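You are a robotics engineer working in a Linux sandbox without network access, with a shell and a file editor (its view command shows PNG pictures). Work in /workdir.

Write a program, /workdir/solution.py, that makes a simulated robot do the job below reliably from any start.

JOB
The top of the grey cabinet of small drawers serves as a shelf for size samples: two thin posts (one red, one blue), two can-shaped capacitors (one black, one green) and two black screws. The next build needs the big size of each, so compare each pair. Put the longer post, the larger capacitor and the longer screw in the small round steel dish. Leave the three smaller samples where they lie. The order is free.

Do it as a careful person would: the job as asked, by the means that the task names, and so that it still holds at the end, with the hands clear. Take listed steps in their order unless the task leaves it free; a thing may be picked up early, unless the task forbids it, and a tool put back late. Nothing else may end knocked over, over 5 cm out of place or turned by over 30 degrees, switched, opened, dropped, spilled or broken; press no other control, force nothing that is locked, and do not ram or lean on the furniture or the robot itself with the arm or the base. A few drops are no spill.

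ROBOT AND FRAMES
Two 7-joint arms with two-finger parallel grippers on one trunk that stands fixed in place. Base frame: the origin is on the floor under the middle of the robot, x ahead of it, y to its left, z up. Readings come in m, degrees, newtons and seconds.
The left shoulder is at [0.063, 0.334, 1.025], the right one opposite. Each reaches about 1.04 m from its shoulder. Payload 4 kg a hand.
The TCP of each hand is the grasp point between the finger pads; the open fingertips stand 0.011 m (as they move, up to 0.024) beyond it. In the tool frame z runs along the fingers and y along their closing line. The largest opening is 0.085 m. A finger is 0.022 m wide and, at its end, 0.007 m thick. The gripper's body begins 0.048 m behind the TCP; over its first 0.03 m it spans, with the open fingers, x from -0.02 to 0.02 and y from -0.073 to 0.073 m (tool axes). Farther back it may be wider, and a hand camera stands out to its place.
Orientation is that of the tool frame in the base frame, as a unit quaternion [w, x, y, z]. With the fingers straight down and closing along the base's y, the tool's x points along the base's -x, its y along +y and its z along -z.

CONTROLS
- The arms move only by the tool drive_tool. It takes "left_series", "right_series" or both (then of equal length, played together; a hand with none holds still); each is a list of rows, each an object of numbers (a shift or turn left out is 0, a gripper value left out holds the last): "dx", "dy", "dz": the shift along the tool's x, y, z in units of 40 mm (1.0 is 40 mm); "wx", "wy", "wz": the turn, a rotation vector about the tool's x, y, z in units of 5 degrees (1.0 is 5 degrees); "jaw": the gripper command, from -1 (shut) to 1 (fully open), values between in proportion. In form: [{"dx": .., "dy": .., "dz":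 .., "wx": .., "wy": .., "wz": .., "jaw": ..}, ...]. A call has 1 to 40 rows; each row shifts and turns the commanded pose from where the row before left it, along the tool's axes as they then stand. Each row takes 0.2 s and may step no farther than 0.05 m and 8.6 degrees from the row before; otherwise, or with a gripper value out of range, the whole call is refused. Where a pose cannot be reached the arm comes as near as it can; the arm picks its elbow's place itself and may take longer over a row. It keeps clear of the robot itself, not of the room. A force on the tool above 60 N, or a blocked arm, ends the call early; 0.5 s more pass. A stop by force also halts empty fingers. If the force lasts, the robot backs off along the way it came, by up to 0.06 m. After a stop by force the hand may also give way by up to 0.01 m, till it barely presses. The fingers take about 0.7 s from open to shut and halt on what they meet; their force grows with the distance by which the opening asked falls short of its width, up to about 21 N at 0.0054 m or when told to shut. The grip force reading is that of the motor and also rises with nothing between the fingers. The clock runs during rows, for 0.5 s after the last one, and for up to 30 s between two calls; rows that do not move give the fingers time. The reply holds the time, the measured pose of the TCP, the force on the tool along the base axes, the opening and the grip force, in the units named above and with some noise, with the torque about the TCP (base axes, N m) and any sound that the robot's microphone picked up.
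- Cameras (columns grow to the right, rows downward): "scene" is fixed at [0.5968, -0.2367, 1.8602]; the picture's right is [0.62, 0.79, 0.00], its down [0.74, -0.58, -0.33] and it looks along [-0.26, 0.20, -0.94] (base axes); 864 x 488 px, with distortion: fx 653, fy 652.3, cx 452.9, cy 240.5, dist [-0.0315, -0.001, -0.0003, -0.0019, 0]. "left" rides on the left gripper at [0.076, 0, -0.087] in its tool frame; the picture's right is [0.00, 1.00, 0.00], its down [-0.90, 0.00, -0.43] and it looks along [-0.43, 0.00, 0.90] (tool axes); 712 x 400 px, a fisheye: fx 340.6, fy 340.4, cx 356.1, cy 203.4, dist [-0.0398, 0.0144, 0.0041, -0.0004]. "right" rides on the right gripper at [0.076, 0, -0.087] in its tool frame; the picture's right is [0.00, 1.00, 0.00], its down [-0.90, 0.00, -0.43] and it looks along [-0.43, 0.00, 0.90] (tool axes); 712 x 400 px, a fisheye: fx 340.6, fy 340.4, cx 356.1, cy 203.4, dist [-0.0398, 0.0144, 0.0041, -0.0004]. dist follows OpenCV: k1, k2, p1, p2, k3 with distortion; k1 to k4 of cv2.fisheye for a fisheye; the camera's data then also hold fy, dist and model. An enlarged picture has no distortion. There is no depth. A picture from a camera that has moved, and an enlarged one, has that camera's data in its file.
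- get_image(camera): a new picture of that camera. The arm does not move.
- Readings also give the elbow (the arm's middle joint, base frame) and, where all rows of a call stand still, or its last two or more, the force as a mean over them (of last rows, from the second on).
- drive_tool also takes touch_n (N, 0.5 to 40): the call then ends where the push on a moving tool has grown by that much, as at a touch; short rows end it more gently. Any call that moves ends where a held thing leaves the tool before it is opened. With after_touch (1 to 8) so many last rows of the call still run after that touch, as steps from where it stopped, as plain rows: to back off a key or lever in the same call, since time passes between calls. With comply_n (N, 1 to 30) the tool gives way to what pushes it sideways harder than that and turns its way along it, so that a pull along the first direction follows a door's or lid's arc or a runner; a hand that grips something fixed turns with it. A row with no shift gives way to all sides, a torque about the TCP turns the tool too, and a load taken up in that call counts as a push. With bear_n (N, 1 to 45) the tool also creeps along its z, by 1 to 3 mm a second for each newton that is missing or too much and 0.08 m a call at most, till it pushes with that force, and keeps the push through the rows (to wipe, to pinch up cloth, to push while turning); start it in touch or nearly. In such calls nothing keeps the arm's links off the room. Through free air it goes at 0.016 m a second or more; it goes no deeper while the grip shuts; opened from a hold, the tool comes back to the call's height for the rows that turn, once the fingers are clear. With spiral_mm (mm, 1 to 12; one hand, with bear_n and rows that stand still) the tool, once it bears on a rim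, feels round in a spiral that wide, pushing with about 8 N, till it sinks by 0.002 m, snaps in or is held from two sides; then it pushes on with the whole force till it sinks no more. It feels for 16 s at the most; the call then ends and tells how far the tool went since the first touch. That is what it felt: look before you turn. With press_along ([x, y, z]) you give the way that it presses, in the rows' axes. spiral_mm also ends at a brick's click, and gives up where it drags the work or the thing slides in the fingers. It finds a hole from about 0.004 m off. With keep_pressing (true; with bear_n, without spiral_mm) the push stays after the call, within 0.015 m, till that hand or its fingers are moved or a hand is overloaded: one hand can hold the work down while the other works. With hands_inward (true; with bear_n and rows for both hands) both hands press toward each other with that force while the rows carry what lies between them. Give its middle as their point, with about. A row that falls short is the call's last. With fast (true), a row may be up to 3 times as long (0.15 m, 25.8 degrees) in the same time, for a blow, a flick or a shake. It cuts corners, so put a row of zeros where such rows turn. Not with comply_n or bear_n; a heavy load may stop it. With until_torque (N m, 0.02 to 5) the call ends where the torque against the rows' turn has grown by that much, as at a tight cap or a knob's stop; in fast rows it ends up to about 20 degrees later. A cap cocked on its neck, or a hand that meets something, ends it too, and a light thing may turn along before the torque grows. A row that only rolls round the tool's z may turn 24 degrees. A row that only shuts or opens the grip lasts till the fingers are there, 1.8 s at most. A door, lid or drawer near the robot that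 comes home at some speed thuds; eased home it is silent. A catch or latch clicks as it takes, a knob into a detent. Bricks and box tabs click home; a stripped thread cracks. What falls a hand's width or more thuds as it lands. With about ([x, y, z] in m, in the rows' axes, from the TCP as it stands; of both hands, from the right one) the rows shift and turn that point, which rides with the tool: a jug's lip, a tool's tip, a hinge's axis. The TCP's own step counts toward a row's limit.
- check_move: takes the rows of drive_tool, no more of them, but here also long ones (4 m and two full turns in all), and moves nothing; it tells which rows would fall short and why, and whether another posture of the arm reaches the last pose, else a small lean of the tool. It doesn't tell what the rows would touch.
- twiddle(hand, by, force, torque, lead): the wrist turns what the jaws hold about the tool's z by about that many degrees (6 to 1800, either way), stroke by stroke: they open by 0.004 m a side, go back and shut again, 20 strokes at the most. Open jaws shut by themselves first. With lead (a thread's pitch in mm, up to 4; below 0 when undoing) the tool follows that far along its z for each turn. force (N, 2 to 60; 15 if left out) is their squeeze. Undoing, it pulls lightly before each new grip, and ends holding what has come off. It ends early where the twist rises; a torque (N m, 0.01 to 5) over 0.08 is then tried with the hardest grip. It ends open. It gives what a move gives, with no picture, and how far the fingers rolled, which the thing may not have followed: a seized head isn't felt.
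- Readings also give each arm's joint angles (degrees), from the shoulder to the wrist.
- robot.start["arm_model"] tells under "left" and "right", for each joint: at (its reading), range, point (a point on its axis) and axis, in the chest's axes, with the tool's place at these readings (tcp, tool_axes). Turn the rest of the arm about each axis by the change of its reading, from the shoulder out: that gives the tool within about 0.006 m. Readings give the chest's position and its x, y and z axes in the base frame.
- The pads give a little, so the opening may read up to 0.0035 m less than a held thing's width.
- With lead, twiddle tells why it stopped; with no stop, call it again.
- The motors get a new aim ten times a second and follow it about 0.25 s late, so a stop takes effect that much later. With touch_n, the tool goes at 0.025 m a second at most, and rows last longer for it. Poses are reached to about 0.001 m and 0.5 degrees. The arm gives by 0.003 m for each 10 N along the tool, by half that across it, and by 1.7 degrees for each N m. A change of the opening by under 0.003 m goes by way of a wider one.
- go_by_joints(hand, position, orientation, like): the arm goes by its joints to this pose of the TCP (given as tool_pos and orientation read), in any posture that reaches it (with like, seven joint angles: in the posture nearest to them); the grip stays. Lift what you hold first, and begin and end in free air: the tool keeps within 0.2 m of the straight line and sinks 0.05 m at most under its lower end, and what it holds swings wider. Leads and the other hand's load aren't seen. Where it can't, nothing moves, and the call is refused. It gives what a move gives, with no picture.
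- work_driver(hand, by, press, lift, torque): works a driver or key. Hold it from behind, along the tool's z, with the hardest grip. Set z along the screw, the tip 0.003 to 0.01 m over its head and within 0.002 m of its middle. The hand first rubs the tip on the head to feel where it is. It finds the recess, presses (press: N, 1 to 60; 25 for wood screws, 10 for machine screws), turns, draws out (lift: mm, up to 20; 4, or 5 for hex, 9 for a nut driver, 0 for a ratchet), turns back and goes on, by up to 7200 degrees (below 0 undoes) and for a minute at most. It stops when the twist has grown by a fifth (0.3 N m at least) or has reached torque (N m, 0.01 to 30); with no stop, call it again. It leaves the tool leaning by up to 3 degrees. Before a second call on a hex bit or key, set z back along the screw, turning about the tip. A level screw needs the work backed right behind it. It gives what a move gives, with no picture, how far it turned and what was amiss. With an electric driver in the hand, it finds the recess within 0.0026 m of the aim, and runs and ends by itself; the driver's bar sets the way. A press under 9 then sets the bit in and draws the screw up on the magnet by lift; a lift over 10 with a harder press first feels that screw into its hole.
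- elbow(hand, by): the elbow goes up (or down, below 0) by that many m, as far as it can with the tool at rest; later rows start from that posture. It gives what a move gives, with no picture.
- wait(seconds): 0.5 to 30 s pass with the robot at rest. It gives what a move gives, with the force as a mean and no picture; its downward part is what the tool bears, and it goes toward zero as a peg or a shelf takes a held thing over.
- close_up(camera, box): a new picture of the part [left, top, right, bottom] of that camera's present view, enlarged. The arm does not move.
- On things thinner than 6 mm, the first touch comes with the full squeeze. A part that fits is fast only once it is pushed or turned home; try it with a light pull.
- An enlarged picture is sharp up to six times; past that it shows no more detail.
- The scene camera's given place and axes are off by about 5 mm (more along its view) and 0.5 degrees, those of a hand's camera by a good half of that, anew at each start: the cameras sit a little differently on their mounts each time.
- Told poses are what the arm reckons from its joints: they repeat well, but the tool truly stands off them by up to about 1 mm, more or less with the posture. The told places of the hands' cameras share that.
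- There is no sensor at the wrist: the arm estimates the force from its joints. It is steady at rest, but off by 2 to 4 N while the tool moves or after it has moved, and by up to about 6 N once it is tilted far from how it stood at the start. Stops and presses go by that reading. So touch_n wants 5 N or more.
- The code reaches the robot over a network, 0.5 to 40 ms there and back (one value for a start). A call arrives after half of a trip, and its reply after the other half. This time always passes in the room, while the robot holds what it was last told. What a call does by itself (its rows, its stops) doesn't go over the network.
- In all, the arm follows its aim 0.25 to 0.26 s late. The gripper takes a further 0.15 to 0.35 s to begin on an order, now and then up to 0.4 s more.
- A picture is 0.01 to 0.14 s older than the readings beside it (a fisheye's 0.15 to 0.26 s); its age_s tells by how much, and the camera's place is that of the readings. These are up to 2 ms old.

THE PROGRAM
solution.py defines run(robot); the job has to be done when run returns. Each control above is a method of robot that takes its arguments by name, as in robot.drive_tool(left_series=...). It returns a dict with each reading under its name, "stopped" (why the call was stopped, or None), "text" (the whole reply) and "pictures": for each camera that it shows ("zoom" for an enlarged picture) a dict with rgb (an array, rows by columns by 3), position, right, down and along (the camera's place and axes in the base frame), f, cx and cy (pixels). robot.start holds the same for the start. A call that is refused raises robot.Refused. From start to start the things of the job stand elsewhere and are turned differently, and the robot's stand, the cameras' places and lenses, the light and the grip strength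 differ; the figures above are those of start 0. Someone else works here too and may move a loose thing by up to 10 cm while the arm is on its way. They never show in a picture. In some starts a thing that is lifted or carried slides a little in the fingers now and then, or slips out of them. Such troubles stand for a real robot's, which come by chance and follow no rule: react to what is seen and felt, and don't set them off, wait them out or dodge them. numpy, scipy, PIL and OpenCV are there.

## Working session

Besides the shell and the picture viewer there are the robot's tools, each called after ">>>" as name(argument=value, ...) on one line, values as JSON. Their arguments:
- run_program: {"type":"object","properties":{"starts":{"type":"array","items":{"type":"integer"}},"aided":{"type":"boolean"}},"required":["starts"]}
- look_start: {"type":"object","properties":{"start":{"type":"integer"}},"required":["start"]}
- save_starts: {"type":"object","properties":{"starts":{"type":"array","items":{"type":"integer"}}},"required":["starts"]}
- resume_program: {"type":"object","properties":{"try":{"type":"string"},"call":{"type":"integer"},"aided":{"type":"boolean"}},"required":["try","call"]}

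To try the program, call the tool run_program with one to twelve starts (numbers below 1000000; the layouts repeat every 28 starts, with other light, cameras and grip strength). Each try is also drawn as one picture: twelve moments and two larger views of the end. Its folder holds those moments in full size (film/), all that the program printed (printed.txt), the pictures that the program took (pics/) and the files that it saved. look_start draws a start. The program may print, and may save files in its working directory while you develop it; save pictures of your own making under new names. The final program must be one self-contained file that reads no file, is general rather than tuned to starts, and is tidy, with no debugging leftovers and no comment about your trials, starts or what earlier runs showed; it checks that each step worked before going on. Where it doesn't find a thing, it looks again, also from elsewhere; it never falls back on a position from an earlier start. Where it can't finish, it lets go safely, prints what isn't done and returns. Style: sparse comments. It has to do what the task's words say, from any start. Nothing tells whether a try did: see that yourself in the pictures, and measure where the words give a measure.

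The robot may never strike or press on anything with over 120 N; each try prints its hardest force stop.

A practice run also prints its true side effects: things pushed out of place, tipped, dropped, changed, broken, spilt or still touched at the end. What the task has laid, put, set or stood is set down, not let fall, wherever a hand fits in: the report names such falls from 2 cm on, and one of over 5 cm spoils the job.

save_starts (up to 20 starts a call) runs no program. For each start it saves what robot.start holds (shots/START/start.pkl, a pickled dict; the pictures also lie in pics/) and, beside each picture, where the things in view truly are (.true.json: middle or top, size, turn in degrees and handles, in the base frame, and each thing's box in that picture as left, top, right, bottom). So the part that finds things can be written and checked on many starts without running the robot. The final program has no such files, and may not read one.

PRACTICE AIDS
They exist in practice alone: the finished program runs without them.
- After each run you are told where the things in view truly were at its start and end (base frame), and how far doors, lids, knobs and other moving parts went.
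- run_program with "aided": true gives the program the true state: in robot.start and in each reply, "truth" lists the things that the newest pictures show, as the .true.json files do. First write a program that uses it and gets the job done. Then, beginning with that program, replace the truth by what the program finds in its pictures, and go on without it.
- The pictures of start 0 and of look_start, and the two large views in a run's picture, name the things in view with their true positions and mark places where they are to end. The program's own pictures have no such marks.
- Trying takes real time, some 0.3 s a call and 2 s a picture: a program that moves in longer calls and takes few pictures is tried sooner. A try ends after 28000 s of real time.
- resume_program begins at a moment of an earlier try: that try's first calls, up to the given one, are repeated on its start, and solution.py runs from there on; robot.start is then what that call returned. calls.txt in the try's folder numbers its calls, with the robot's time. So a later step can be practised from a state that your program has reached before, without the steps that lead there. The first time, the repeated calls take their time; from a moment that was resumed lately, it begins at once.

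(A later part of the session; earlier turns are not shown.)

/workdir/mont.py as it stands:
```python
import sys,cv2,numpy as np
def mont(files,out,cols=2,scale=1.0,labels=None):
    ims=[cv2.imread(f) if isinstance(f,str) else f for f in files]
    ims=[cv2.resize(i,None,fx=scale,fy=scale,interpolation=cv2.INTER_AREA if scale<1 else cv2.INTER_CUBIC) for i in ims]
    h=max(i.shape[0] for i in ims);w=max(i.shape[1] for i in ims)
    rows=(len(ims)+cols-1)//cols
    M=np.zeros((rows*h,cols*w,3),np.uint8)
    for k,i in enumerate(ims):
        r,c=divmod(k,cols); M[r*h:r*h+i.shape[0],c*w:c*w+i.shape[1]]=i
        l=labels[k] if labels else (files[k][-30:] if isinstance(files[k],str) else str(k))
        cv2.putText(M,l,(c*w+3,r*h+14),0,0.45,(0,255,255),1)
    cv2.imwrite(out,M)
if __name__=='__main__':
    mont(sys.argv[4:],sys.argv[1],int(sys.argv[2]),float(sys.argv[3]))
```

View /workdir/v/a.png

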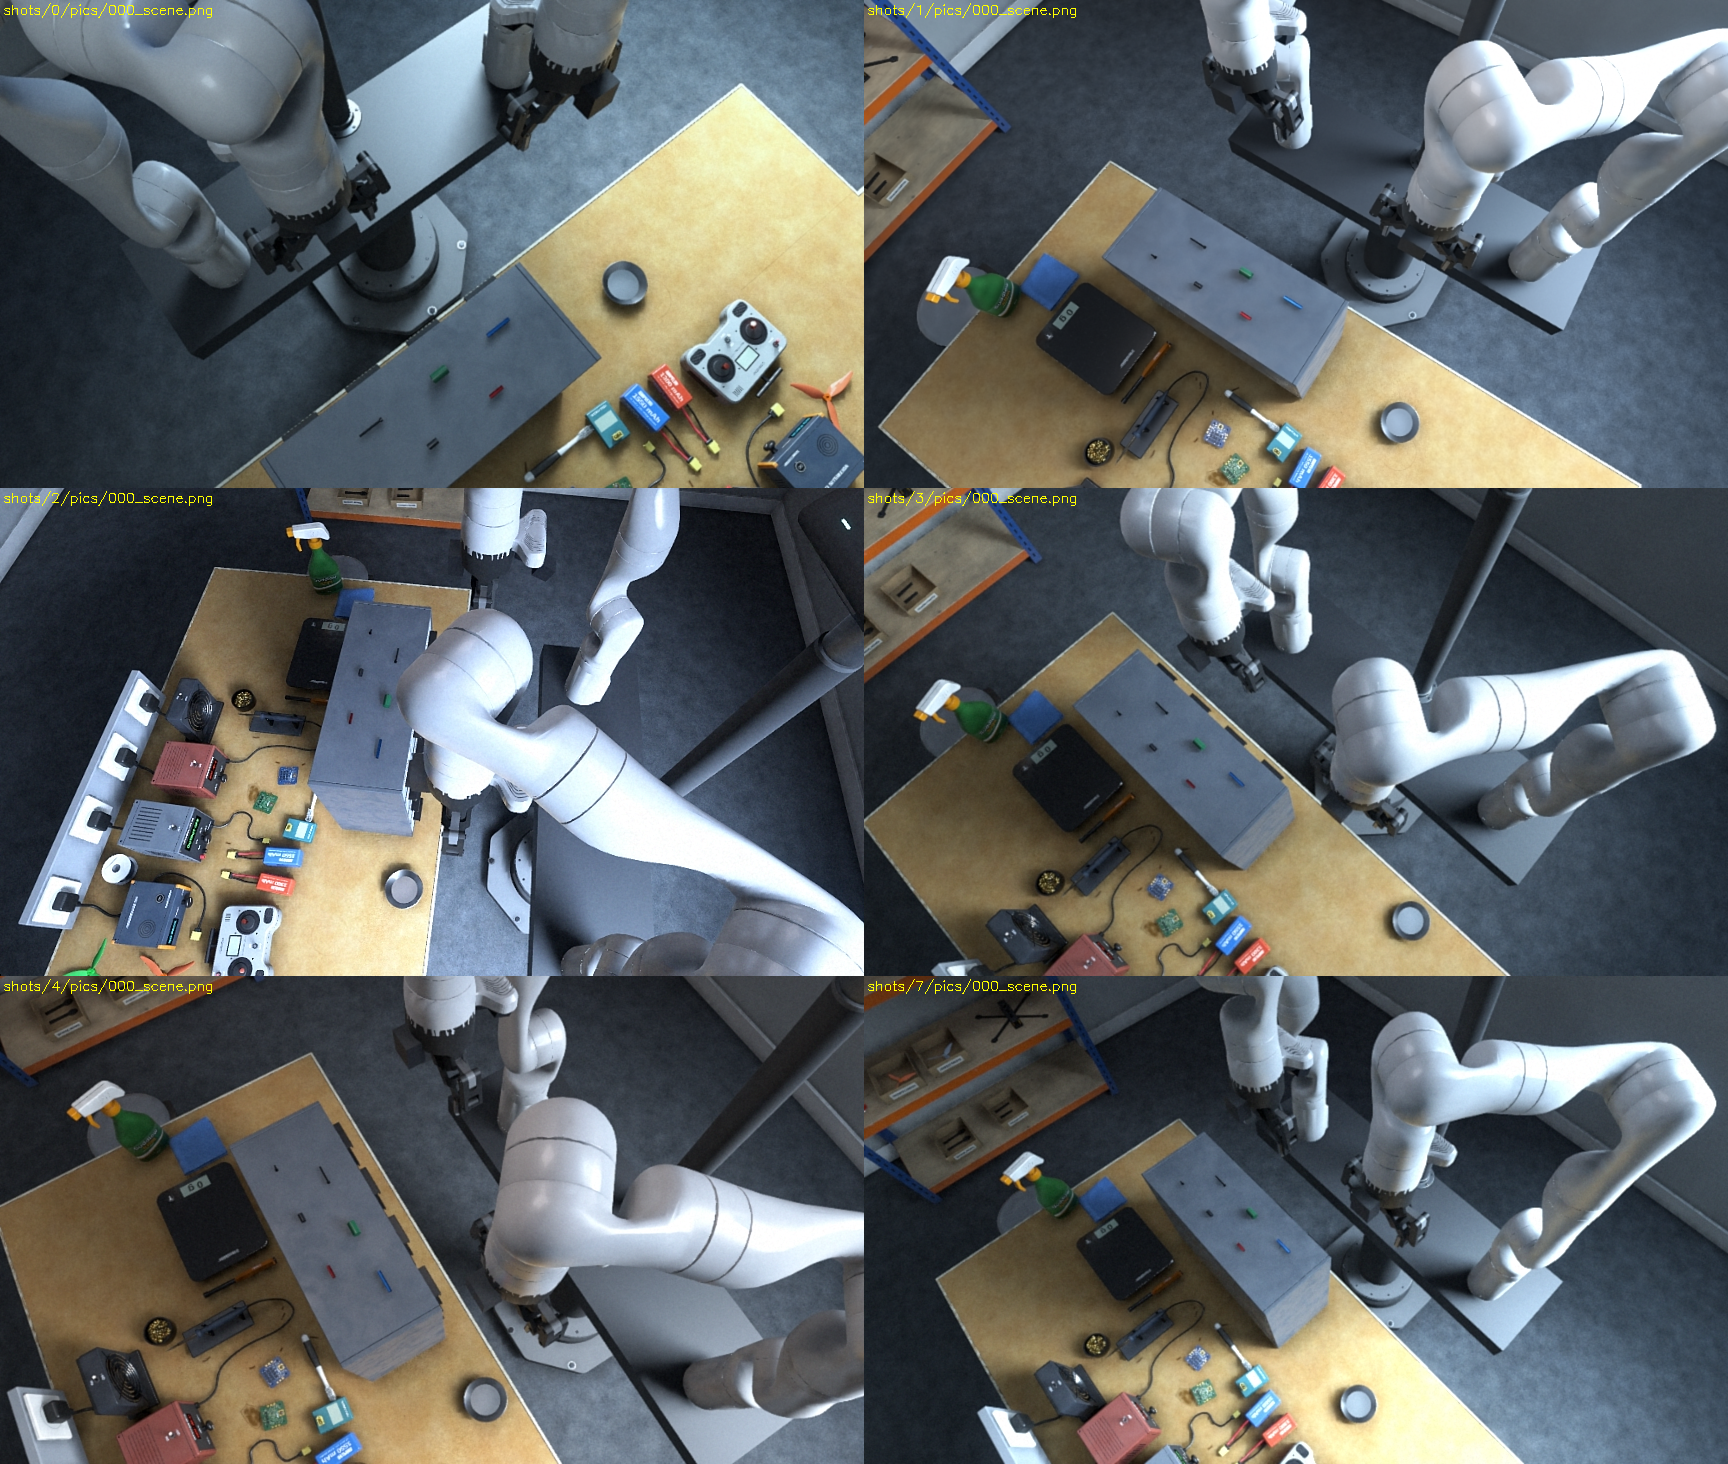

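View /workdir/v/b.png

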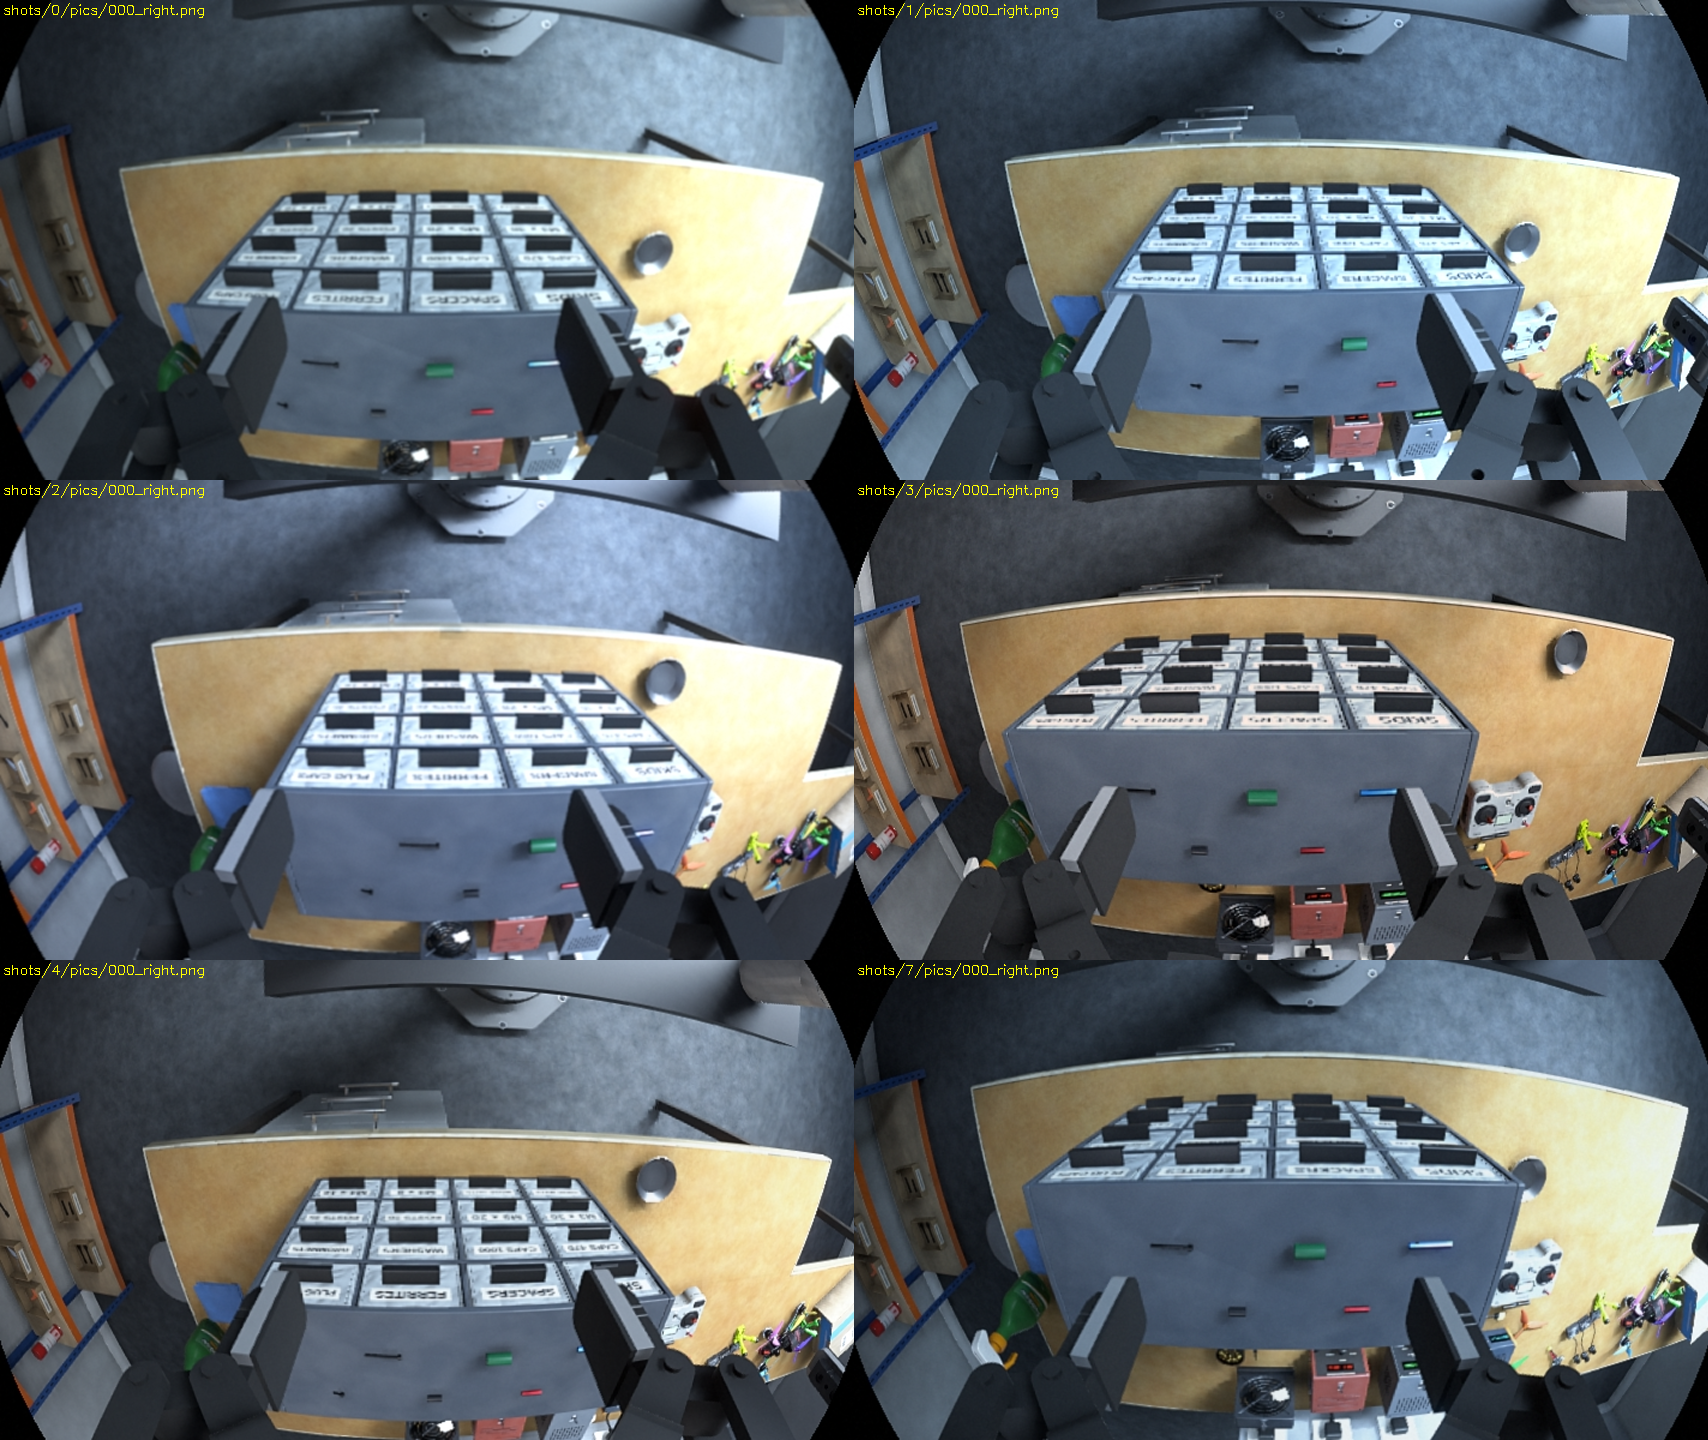

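View /workdir/v/c.png

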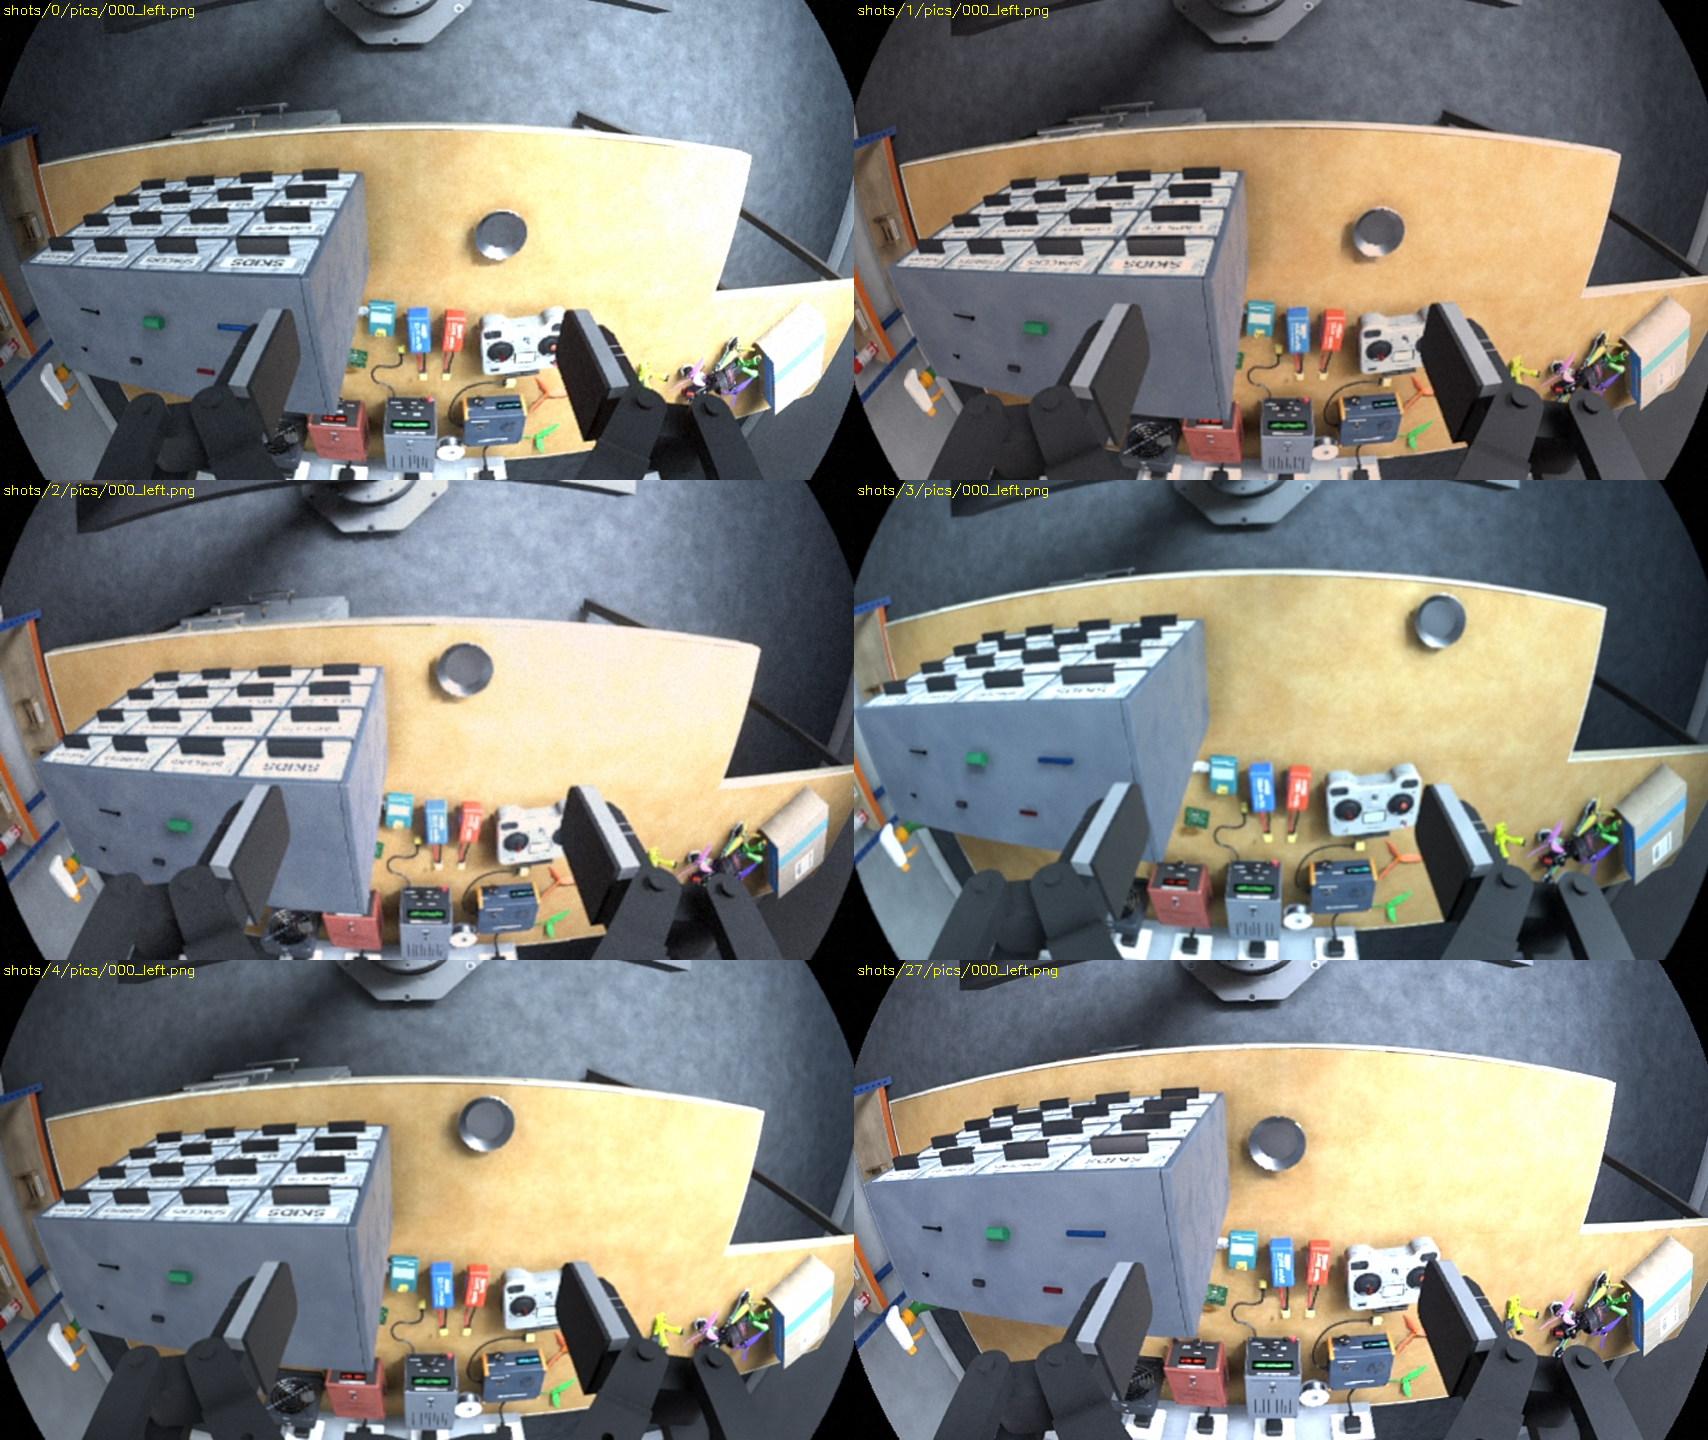

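```bash
cd /workdir; cat > base.py <<'E'
import numpy as np, cv2, time, pickle
from scipy.spatial.transform import Rotation as Rot

def rot_of(q):
    return Rot.from_quat([q[1], q[2], q[3], q[0]]).as_matrix()

def frame(yaw, lean=0.0):
    """tool x at heading yaw (deg), fingers down; lean about the closing line, >0 lifts the camera side"""
    a = np.radians(yaw)
    x = np.array([np.cos(a), np.sin(a), 0]); z = np.array([0, 0, -1.0])
    R = np.column_stack([x, np.cross(z, x), z])
    return R @ Rot.from_rotvec([0, np.radians(lean), 0]).as_matrix()

class Arm:
    def __init__(s, robot, side):
        s.robot, s.side = robot, side
        s.take(robot.start)
    def take(s, r):
        s.r = r
        s.p = np.array(r[s.side + '_tool_pos']); s.R = rot_of(r[s.side + '_orientation'])
    def rows(s, way, step=0.03, turn=7.0, jaw=None):
        p, R, out = s.p, s.R, []
        for p1, R1 in way:
            p1 = np.array(p1, float)
            rv = Rot.from_matrix(R.T @ R1).as_rotvec()
            n = max(1, int(np.ceil(max(np.linalg.norm(p1 - p) / step, np.degrees(np.linalg.norm(rv)) / turn))))
            d = (p1 - p) / n
            for i in range(n):
                l = R.T @ d / 0.04; w = np.degrees(rv) / n / 5
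                row = dict(zip(('dx', 'dy', 'dz', 'wx', 'wy', 'wz'), map(float, (*l, *w))))
                if jaw is not None: row['jaw'] = jaw
                out.append(row)
                R = R @ Rot.from_rotvec(rv / n).as_matrix()
            p = p1
        return out
    def go(s, way, step=0.03, turn=7.0, jaw=None, **kw):
        rows = s.rows(way, step, turn, jaw)
        for i in range(0, len(rows), 40):
            t=time.time()
            r = s.robot.drive_tool(**{s.side + '_series': rows[i:i + 40]}, **kw)
            s.take(r)
            print(s.side, 'want', np.round(way[-1][0], 4), 'got', s.p, 'ang %.2f' % np.degrees(Rot.from_matrix(s.R.T @ way[-1][1]).magnitude()), 'F', r[s.side + '_force'], 'w', r[s.side + '_grip_width'], r[s.side + '_gripper_force'], 'J', r[s.side + '_joint angles'], 't', r['time_s'], r['stopped'], list(r.get('pictures', {})), '%.1f'%(time.time()-t))
        return r
E
cat base.py > solution.py; cat >> solution.py <<'E'
def run(robot):
    T = {t['name']: t for t in robot.start['truth']['things']} if isinstance(robot.start['truth'], dict) else {t['name']: t for t in robot.start['truth']}
    print(robot.start.keys())
    L, R = Arm(robot, 'left'), Arm(robot, 'right')
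    s = np.array(T['long screw']['centre'])
    r = R.go([([s[0]-0.04, s[1]+0.07, 1.21], frame(180, -15))])
    print(r.keys()); print(r['text'])
    t=time.time()
    z = robot.close_up(camera='right', box=[178, 50, 534, 250]); print(time.time()-t)
    print(z.keys(), z['text'], {k: (v if k != 'rgb' else v.shape) for k, v in z['pictures']['zoom'].items()})
    z = robot.close_up(camera='scene', box=[340, 300, 540, 480])
    print({k: (v if k != 'rgb' else v.shape) for k, v in z['pictures']['zoom'].items()})
    print(robot.check_move(right_series=R.rows([([0.8, 0, 1.2], frame(90))], step=1, turn=200))['text'])
    R.go([([s[0], s[1], 1.12], frame(90))], jaw=-0.5)
    robot.get_image(camera='right')
    z = robot.close_up(camera='right', box=[256, 150, 456, 330])
    R.go([([s[0], s[1], 1.085], frame(90))])
    R.go([([s[0], s[1], 1.065], frame(90))], step=0.002, touch_n=5)
    print(R.r['text'])
    print(robot.wait(seconds=0.5)['text'])
    R.go([(R.p, R.R)])
    R.go([(R.p+[0,0,0.001], R.R)])
    R.go([(R.p, R.R)], jaw=-1)
    print(R.r['text'])
    R.go([(R.p+[0,0,0.03], R.R)], step=0.01)
    z = robot.close_up(camera='right', box=[256, 150, 456, 330])
    print(R.r['truth'])
E
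```

```text
(no output)
```

>>> run_program(starts=[0], aided=true)

```text
start 0: the program ran to its end; ended at 13 s after 15 calls; force stops 0; side effects: none; picture: runs/003_start0/film.png
truly, at the start (base frame, m): long standoff middle [0.491, -0.078, 1.053], turned -90.0 degrees; steel parts dish middle [0.532, 0.2, 0.759], turned 26.0 degrees; large capacitor middle [0.492, -0.171, 1.056], turned -90.0 degrees; long screw middle [0.491, -0.274, 1.053], turned -90.0 degrees; ferrite ring middle [0.46, -0.234, 0.983], turned -84.0 degrees; small capacitor middle [0.551, -0.227, 1.054], turned -90.0 degrees; short standoff middle [0.551, -0.13, 1.053], turned -90.0 degrees; SPACERS drawer middle [0.514, -0.152, 0.999], slid to 0.0 (shut 0.0, open 0.125); FERRITES drawer middle [0.514, -0.249, 0.999], slid to 0.0 (shut 0.0, open 0.125); SKIDS drawer middle [0.514, -0.055, 0.999], slid to 0.0 (shut 0.0, open 0.125); short screw middle [0.551, -0.323, 1.053], turned -90.0 degrees; plug cover middle [0.46, -0.34, 0.985], turned -100.0 degrees; PLUG CAPS drawer middle [0.514, -0.346, 0.999], slid to 0.0 (shut 0.0, open 0.125); CAPS 1000 drawer middle [0.514, -0.152, 0.926], slid to 0.0 (shut 0.0, open 0.125); WASHERS drawer middle [0.514, -0.249, 0.926], slid to 0.0 (shut 0.0, open 0.125); CAPS 470 drawer middle [0.514, -0.055, 0.926], slid to 0.0 (shut 0.0, open 0.125)
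truly, at the end (base frame, m): long standoff middle [0.491, -0.078, 1.053], turned -90.0 degrees; steel parts dish middle [0.532, 0.2, 0.759], turned 26.0 degrees; large capacitor middle [0.492, -0.171, 1.056], turned -90.0 degrees; long screw middle [0.463, -0.347, 1.053], turned -81.0 degrees; small capacitor middle [0.551, -0.227, 1.054], turned -90.0 degrees; short screw middle [0.551, -0.323, 1.053], turned -90.0 degrees; FERRITES drawer middle [0.514, -0.249, 0.999], slid to 0.0 (shut 0.0, open 0.125); PLUG CAPS drawer middle [0.514, -0.346, 0.999], slid to 0.0 (shut 0.0, open 0.125); ferrite ring middle [0.46, -0.234, 0.983], turned -84.0 degrees; plug cover middle [0.46, -0.34, 0.985], turned -100.0 degrees; SPACERS drawer middle [0.514, -0.152, 0.999], slid to 0.0 (shut 0.0, open 0.125); short standoff middle [0.551, -0.13, 1.053], turned -90.0 degrees; WASHERS drawer middle [0.514, -0.249, 0.926], slid to 0.0 (shut 0.0, open 0.125); GROMMETS drawer middle [0.514, -0.346, 0.926], slid to 0.0 (shut 0.0, open 0.125); small parts cabinet middle [0.52, -0.2, 0.9], turned -90.0 degrees; CAPS 1000 drawer middle [0.514, -0.152, 0.926], slid to 0.0 (shut 0.0, open 0.125)
truly, parts that move: SPACERS drawer slides from 0 (shut) to 125 (open) mm: 0 at the start, 0 to 0 on the way, 0 at the end; FERRITES drawer slides from 0 (shut) to 125 (open) mm: 0 at the start, 0 to 0 on the way, 0 at the end; SKIDS drawer slides from 0 (shut) to 125 (open) mm: 0 at the start, 0 to 0 on the way, 0 at the end; PLUG CAPS drawer slides from 0 (shut) to 125 (open) mm: 0 at the start, 0 to 0 on the way, 0 at the end; CAPS 1000 drawer slides from 0 (shut) to 125 (open) mm: 0 at the start, 0 to 0 on the way, 0 at the end; WASHERS drawer slides from 0 (shut) to 125 (open) mm: 0 at the start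, 0 to 0 on the way, 0 at the end; CAPS 470 drawer slides from 0 (shut) to 125 (open) mm: 0 at the start, 0 to 0 on the way, 0 at the end; GROMMETS drawer slides from 0 (shut) to 125 (open) mm: 0 at the start, 0 to 0 on the way, 0 at the end
 'size': [0.035, 0.005, 0.005], 'yaw': -90.0, 'tilt': 15, 'foot_top_z': [1.049, 1.056]}, {'name': 'steel parts dish', 'centre': [0.532, 0.2, 0.759], 'size': [0.08, 0.078, 0.018], 'yaw': 26.0, 'tilt': 0, 'foot_top_z': [0.75, 0.768]}, {'name': 'large capacitor', 'centre': [0.492, -0.171, 1.056], 'size': [0.022, 0.012, 0.012], 'yaw': -90.0, 'tilt': 15, 'foot_top_z': [1.048, 1.064]}, {'name': 'long screw', 'centre': [0.463, -0.347, 1.053], 'size': [0.033, 0.006, 0.006], 'yaw': -81.0, 'tilt': 15, 'foot_top_z': [1.049, 1.056]}, {'name': 'small capacitor', 'centre': [0.551, -0.227, 1.054], 'size': [0.014, 0.008, 0.008], 'yaw': -90.0, 'tilt': 15, 'foot_top_z': [1.049, 1.059]}, {'name': 'short screw', 'centre': [0.551, -0.323, 1.053], 'size': [0.012, 0.006, 0.006], 'yaw': -90.0, 'tilt': 15, 'foot_top_z': [1.049, 1.056]}, {'name': 'FERRITES drawer', 'centre': [0.514, -0.249, 0.999], 'handles': [[0.432, -0.249, 1.008]], 'moves': 'slides', 'axis': [-1.0, 0.0, 0.0], 'now': 0.0, 'shut_open': [0.0, 0.125]}, {'name': 'PLUG CAPS drawer', 'centre': [0.514, -0.346, 0.999], 'handles': [[0.432, -0.346, 1.008]], 'moves': 'slides', 'axis': [-1.0, 0.0, 0.0], 'now': 0.0, 'shut_open': [0.0, 0.125]}, {'name': 'ferrite ring', 'centre': [0.46, -0.234, 0.983], 'size': [0.016, 0.016, 0.007], 'yaw': -84.0, 'tilt': 0, 'foot_top_z': [0.98, 0.987]}, {'name': 'plug cover', 'centre': [0.46, -0.34, 0.985], 'size': [0.019, 0.011, 0.01], 'yaw': -100.0, 'tilt': 0, 'foot_top_z': [0.98, 0.99]}, {'name': 'SPACERS drawer', 'centre': [0.514, -0.152, 0.999], 'handles': [[0.432, -0.152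, 1.008]], 'moves': 'slides', 'axis': [-1.0, 0.0, 0.0], 'now': 0.0, 'shut_open': [0.0, 0.125]}, {'name': 'short standoff', 'centre': [0.551, -0.13, 1.053], 'size': [0.02, 0.005, 0.005], 'yaw': -90.0, 'tilt': 15, 'foot_top_z': [1.049, 1.056]}, {'name': 'WASHERS drawer', 'centre': [0.514, -0.249, 0.926], 'handles': [[0.432, -0.249, 0.935]], 'moves': 'slides', 'axis': [-1.0, 0.0, 0.0], 'now': 0.0, 'shut_open': [0.0, 0.125]}, {'name': 'GROMMETS drawer', 'centre': [0.514, -0.346, 0.926], 'handles': [[0.432, -0.346, 0.935]], 'moves': 'slides', 'axis': [-1.0, 0.0, 0.0], 'now': 0.0, 'shut_open': [0.0, 0.125]}, {'name': 'small parts cabinet', 'centre': [0.52, -0.2, 0.9], 'size': [0.4, 0.16, 0.3], 'yaw': -90.0, 'tilt': 0, 'foot_top_z': [0.75, 1.05]}, {'name': 'CAPS 1000 drawer', 'centre': [0.514, -0.152, 0.926], 'handles': [[0.432, -0.152, 0.935]], 'moves': 'slides', 'axis': [-1.0, 0.0, 0.0], 'now': 0.0, 'shut_open': [0.0, 0.125]}]
```

```bash
cd /workdir; ls runs/003_start0 runs/003_start0/pics; cut -c1-420 runs/003_start0/printed.txt | grep -v '^left_\|^chest' | head -120; cat runs/003_start0/calls.txt | cut -c1-200
```

```text
runs/003_start0:
calls.txt
film
film.png
pics
printed.txt
solution.py

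runs/003_start0/pics:
000_left.json
000_left.png
000_right.json
000_right.png
000_scene.json
000_scene.png
002_zoom.json
002_zoom.png
003_zoom.json
003_zoom.png
007_right.json
007_right.png
008_zoom.json
008_zoom.png
017_zoom.json
017_zoom.png
dict_keys(['stopped', 'text', 'time_s', 'left_tool_pos', 'left_orientation', 'left_force', 'left_moment', 'left_grip_width', 'left_gripper_force', 'left_joint angles', 'left_elbow', 'right_tool_pos', 'right_orientation', 'right_force', 'right_moment', 'right_grip_width', 'right_gripper_force', 'right_joint angles', 'right_elbow', 'chest position', 'chest axes', 'truth', 'pictures', 'arm_model'])
right want [ 0.451 -0.204  1.21 ] got [ 0.4514 -0.2036  1.2108] ang 0.06 F [0.8, 0.0, -0.9] w 0.0853 0.1 J [24.7, 3.8, 3.2, 74.3, 5.2, 88.0, 159.0] t 1.7 None [] 3.1
dict_keys(['stopped', 'text', 'time_s', 'left_tool_pos', 'left_orientation', 'left_force', 'left_moment', 'left_grip_width', 'left_gripper_force', 'left_joint angles', 'left_elbow', 'right_tool_pos', 'right_orientation', 'right_force', 'right_moment', 'right_grip_width', 'right_gripper_force', 'right_joint angles', 'right_elbow', "right joints allow a turn about the tool's z of", 'chest position', 'chest axes', 'trut
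time_s: 1.7
right_tool_pos: [0.4514, -0.2036, 1.2108]
right_orientation: [0.131, 0.0, 0.991, 0.0]
right_force: [0.8, 0.0, -0.9]
right_moment: [-0.05, 0.07, -0.08]
right_grip_width: 0.0853
right_gripper_force: 0.1
right_joint angles: [24.7, 3.8, 3.2, 74.3, 5.2, 88.0, 159.0]
right_elbow: [0.0881, -0.323, 1.445]
right joints allow a turn about the tool's z of: [330.0, -10.0]
2.678746461868286
dict_keys(['stopped', 'text', '1.63 times; it has an f, cx and cy of its own', 'truth', 'pictures']) 1.63 times; it has an f, cx and cy of its own {'position': array([ 0.3552, -0.2038,  1.2749]), 'right': array([-7.0e-04,  1.0e+00, -1.2e-03]), 'down': array([0.7598, 0.0013, 0.6501]), 'along': array([ 6.501e-01, -4.000e-04, -7.598e-01]), 'f': 556.8, 'cx': 356.1, 'cy': 466.5, 'age_s': 0.234, 'rgb': (712, 712, 3)}
{'position': array([ 0.5968, -0.2367,  1.8602]), 'right': array([0.6173, 0.7868, 0.    ]), 'down': array([ 0.7427, -0.5827, -0.33  ]), 'along': array([-0.2596,  0.2037, -0.944 ]), 'f': 1749.8, 'cx': 466.0, 'cy': -159.9, 'age_s': 0.033, 'rgb': (486, 864, 3)}
right hand would fall short: row 1 (row 1: joint 6 at its end (1 is at the shoulder); short by 0.229 m and 52.0 degrees; no clear posture reaches the last pose from here)
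right want [ 0.491 -0.274  1.12 ] got [ 0.4909 -0.2745  1.1202] ang 0.14 F [0.7, 1.7, 0.5] w 0.0213 0.1 J [18.0, 16.5, 15.4, 73.6, -4.2, 90.3, 86.7] t 5.0 None [] 3.8
right want [ 0.491 -0.274  1.085] got [ 0.4902 -0.2736  1.0841] ang 0.16 F [1.5, 0.6, 0.6] w 0.0213 0.1 J [19.7, 16.8, 17.2, 79.9, -4.7, 84.0, 87.3] t 6.0 None [] 3.1
right want [ 0.491 -0.274  1.065] got [ 0.4914 -0.274   1.0744] ang 0.36 F [0.8, 1.5, 1.1] w 0.0213 0.2 J [19.2, 17.3, 17.0, 81.0, -5.1, 82.7, 87.7] t 8.2 stopped in row 8 (right hand): the force on the tool changed by as much as was asked; the commanded pose now lies on the row's line, as far along as the tool got [] 5.8
time_s: 8.2
right_tool_pos: [0.4914, -0.274, 1.0744]
right_orientation: [-0.003, 0.707, 0.707, -0.001]
right_force: [0.8, 1.5, 1.1]
right_moment: [-0.23, 0.22, 0.06]
right_grip_width: 0.0213
right_gripper_force: 0.2
right_joint angles: [19.2, 17.3, 17.0, 81.0, -5.1, 82.7, 87.7]
right_elbow: [0.1819, -0.2938, 1.426]
right joints allow a turn about the tool's z of: [310.0, -90.0]
stopped in row 8 (right hand): the force on the tool changed by as much as was asked; the commanded pose now lies on the row's line, as far along as the tool got
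time_s: 9.3
right_tool_pos: [0.4913, -0.274, 1.0744]
right_orientation: [-0.003, 0.707, 0.707, -0.001]
right_force: [1.4, 1.5, 0.3]
right_mean force: [1.11, 1.53, 0.49]
right_moment: [-0.23, 0.3, 0.04]
right_grip_width: 0.0213
right_gripper_force: 0.1
right_joint angles: [19.2, 17.3, 17.0, 81.0, -5.2, 82.7, 87.7]
right_elbow: [0.1819, -0.2938, 1.426]
right want [ 0.4914 -0.274   1.0744] got [ 0.4913 -0.274   1.0744] ang 0.00 F [1.1, 1.5, 0.2] w 0.0213 0.1 J [19.2, 17.3, 17.0, 81.0, -5.2, 82.7, 87.7] t 10.0 None [] 3.1
right want [ 0.4913 -0.274   1.0754] got [ 0.4915 -0.2739  1.0752] ang 0.00 F [1.4, 1.4, 0.2] w 0.0213 0.1 J [19.2, 17.3, 17.0, 80.9, -5.1, 82.8, 87.7] t 10.8 None [] 2.6
right want [ 0.4915 -0.2739  1.0752] got [ 0.4915 -0.2739  1.0753] ang 0.00 F [1.4, 1.4, 0.0] w 0.0 16.4 J [19.2, 17.3, 17.0, 80.9, -5.2, 82.8, 87.7] t 11.9 None [] 2.9
time_s: 11.9
right_tool_pos: [0.4915, -0.2739, 1.0753]
right_orientation: [-0.003, 0.707, 0.707, -0.001]
right_force: [1.4, 1.4, 0.0]
right_mean force: [1.41, 1.52, 0.14]
right_moment: [-0.28, 0.2, 0.02]
right_grip_width: 0.0
right_gripper_force: 16.4
right_joint angles: [19.2, 17.3, 17.0, 80.9, -5.2, 82.8, 87.7]
right_elbow: [0.1819, -0.2938, 1.426]
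right joints allow a turn about the tool's z of: [310.0, -90.0]
right want [ 0.4915 -0.2739  1.1053] got [ 0.4916 -0.2735  1.1052] ang 0.11 F [1.5, 1.2, -0.4] w 0.0 16.5 J [18.9, 16.9, 16.8, 75.9, -5.0, 88.1, 87.4] t 13.2 None [] 2.6
[{'name': 'long standoff', 'centre': [0.491, -0.078, 1.053], 'size': [0.035, 0.005, 0.005], 'yaw': -90.0, 'tilt': 15, 'foot_top_z': [1.049, 1.056]}, {'name': 'steel parts dish', 'centre': [0.532, 0.2, 0.759], 'size': [0.08, 0.078, 0.018], 'yaw': 26.0, 'tilt': 0, 'foot_top_z': [0.75, 0.768]}, {'name': 'large capacitor', 'centre': [0.492, -0.171, 1.056], 'size': [0.022, 0.012, 0.012], 'yaw': -90.0, 'tilt': 15, 'foot_to
1 1.7 s drive_tool
2 1.8 s close_up
3 1.8 s close_up
4 1.9 s check_move
5 5.0 s drive_tool
6 5.0 s get_image
7 5.1 s close_up
8 6.0 s drive_tool
9 8.2 s drive_tool
10 9.3 s wait
11 10.0 s drive_tool
12 10.8 s drive_tool
13 11.9 s drive_tool
14 13.2 s drive_tool
15 13.2 s close_up
```

View /workdir/runs/003_start0/film.png

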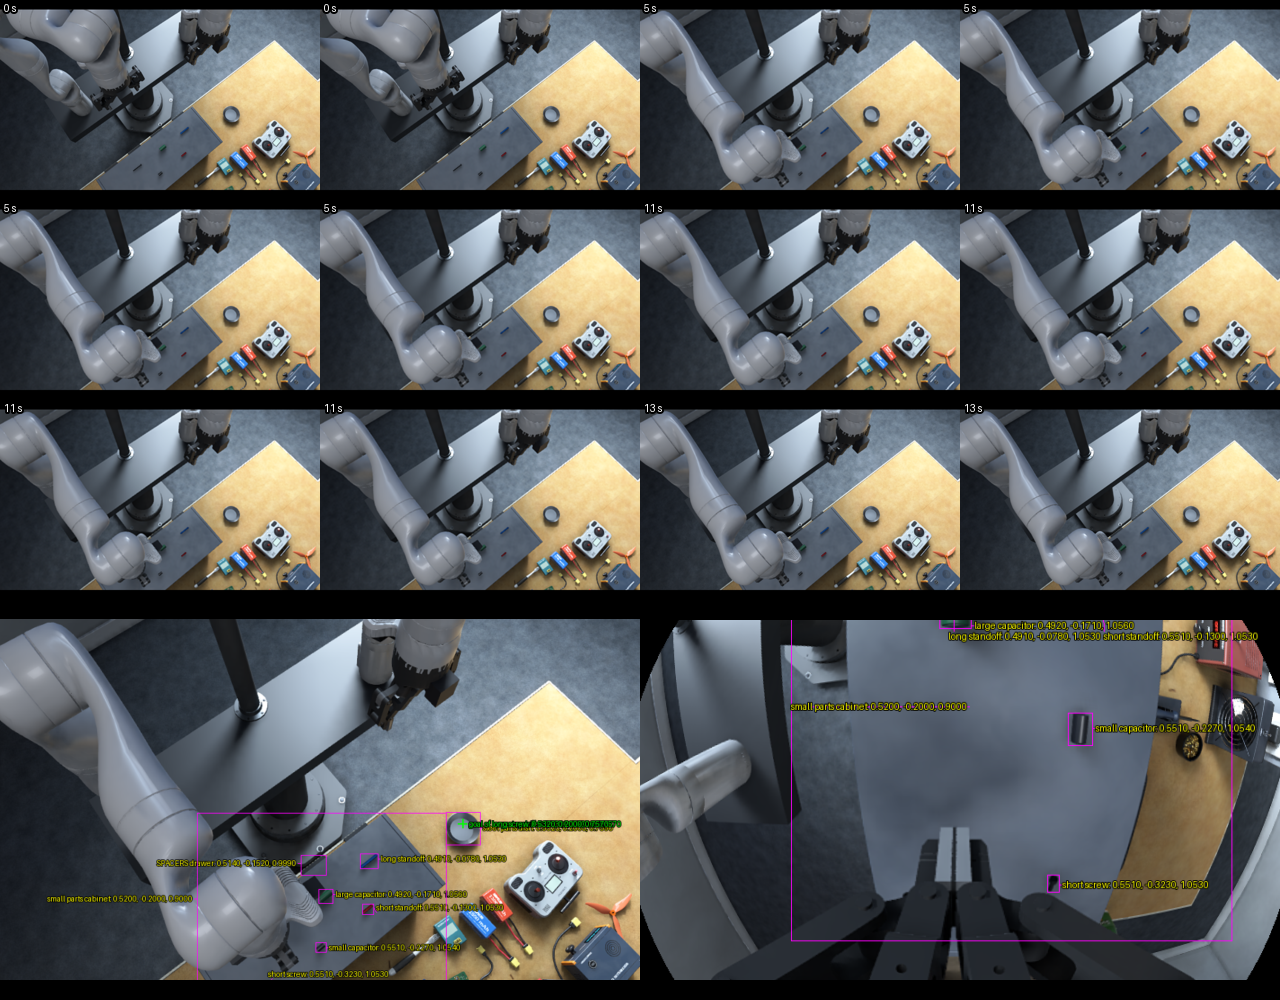

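```bash
cd /workdir; python3 mont.py v/a.png 3 0.8 runs/003_start0/pics/{002_zoom,003_zoom,007_right,008_zoom,017_zoom}.png; cat runs/003_start0/pics/008_zoom.json
```

```text
{"position": [0.4912, -0.1975, 1.2069], "right": [1.0, -0.0021, 0.0017], "down": [-0.0027, -0.901, 0.4339], "along": [0.0007, -0.4339, -0.901], "f": 1109.8, "cx": 356.4, "cy": 221.0, "age_s": 0.24}
```

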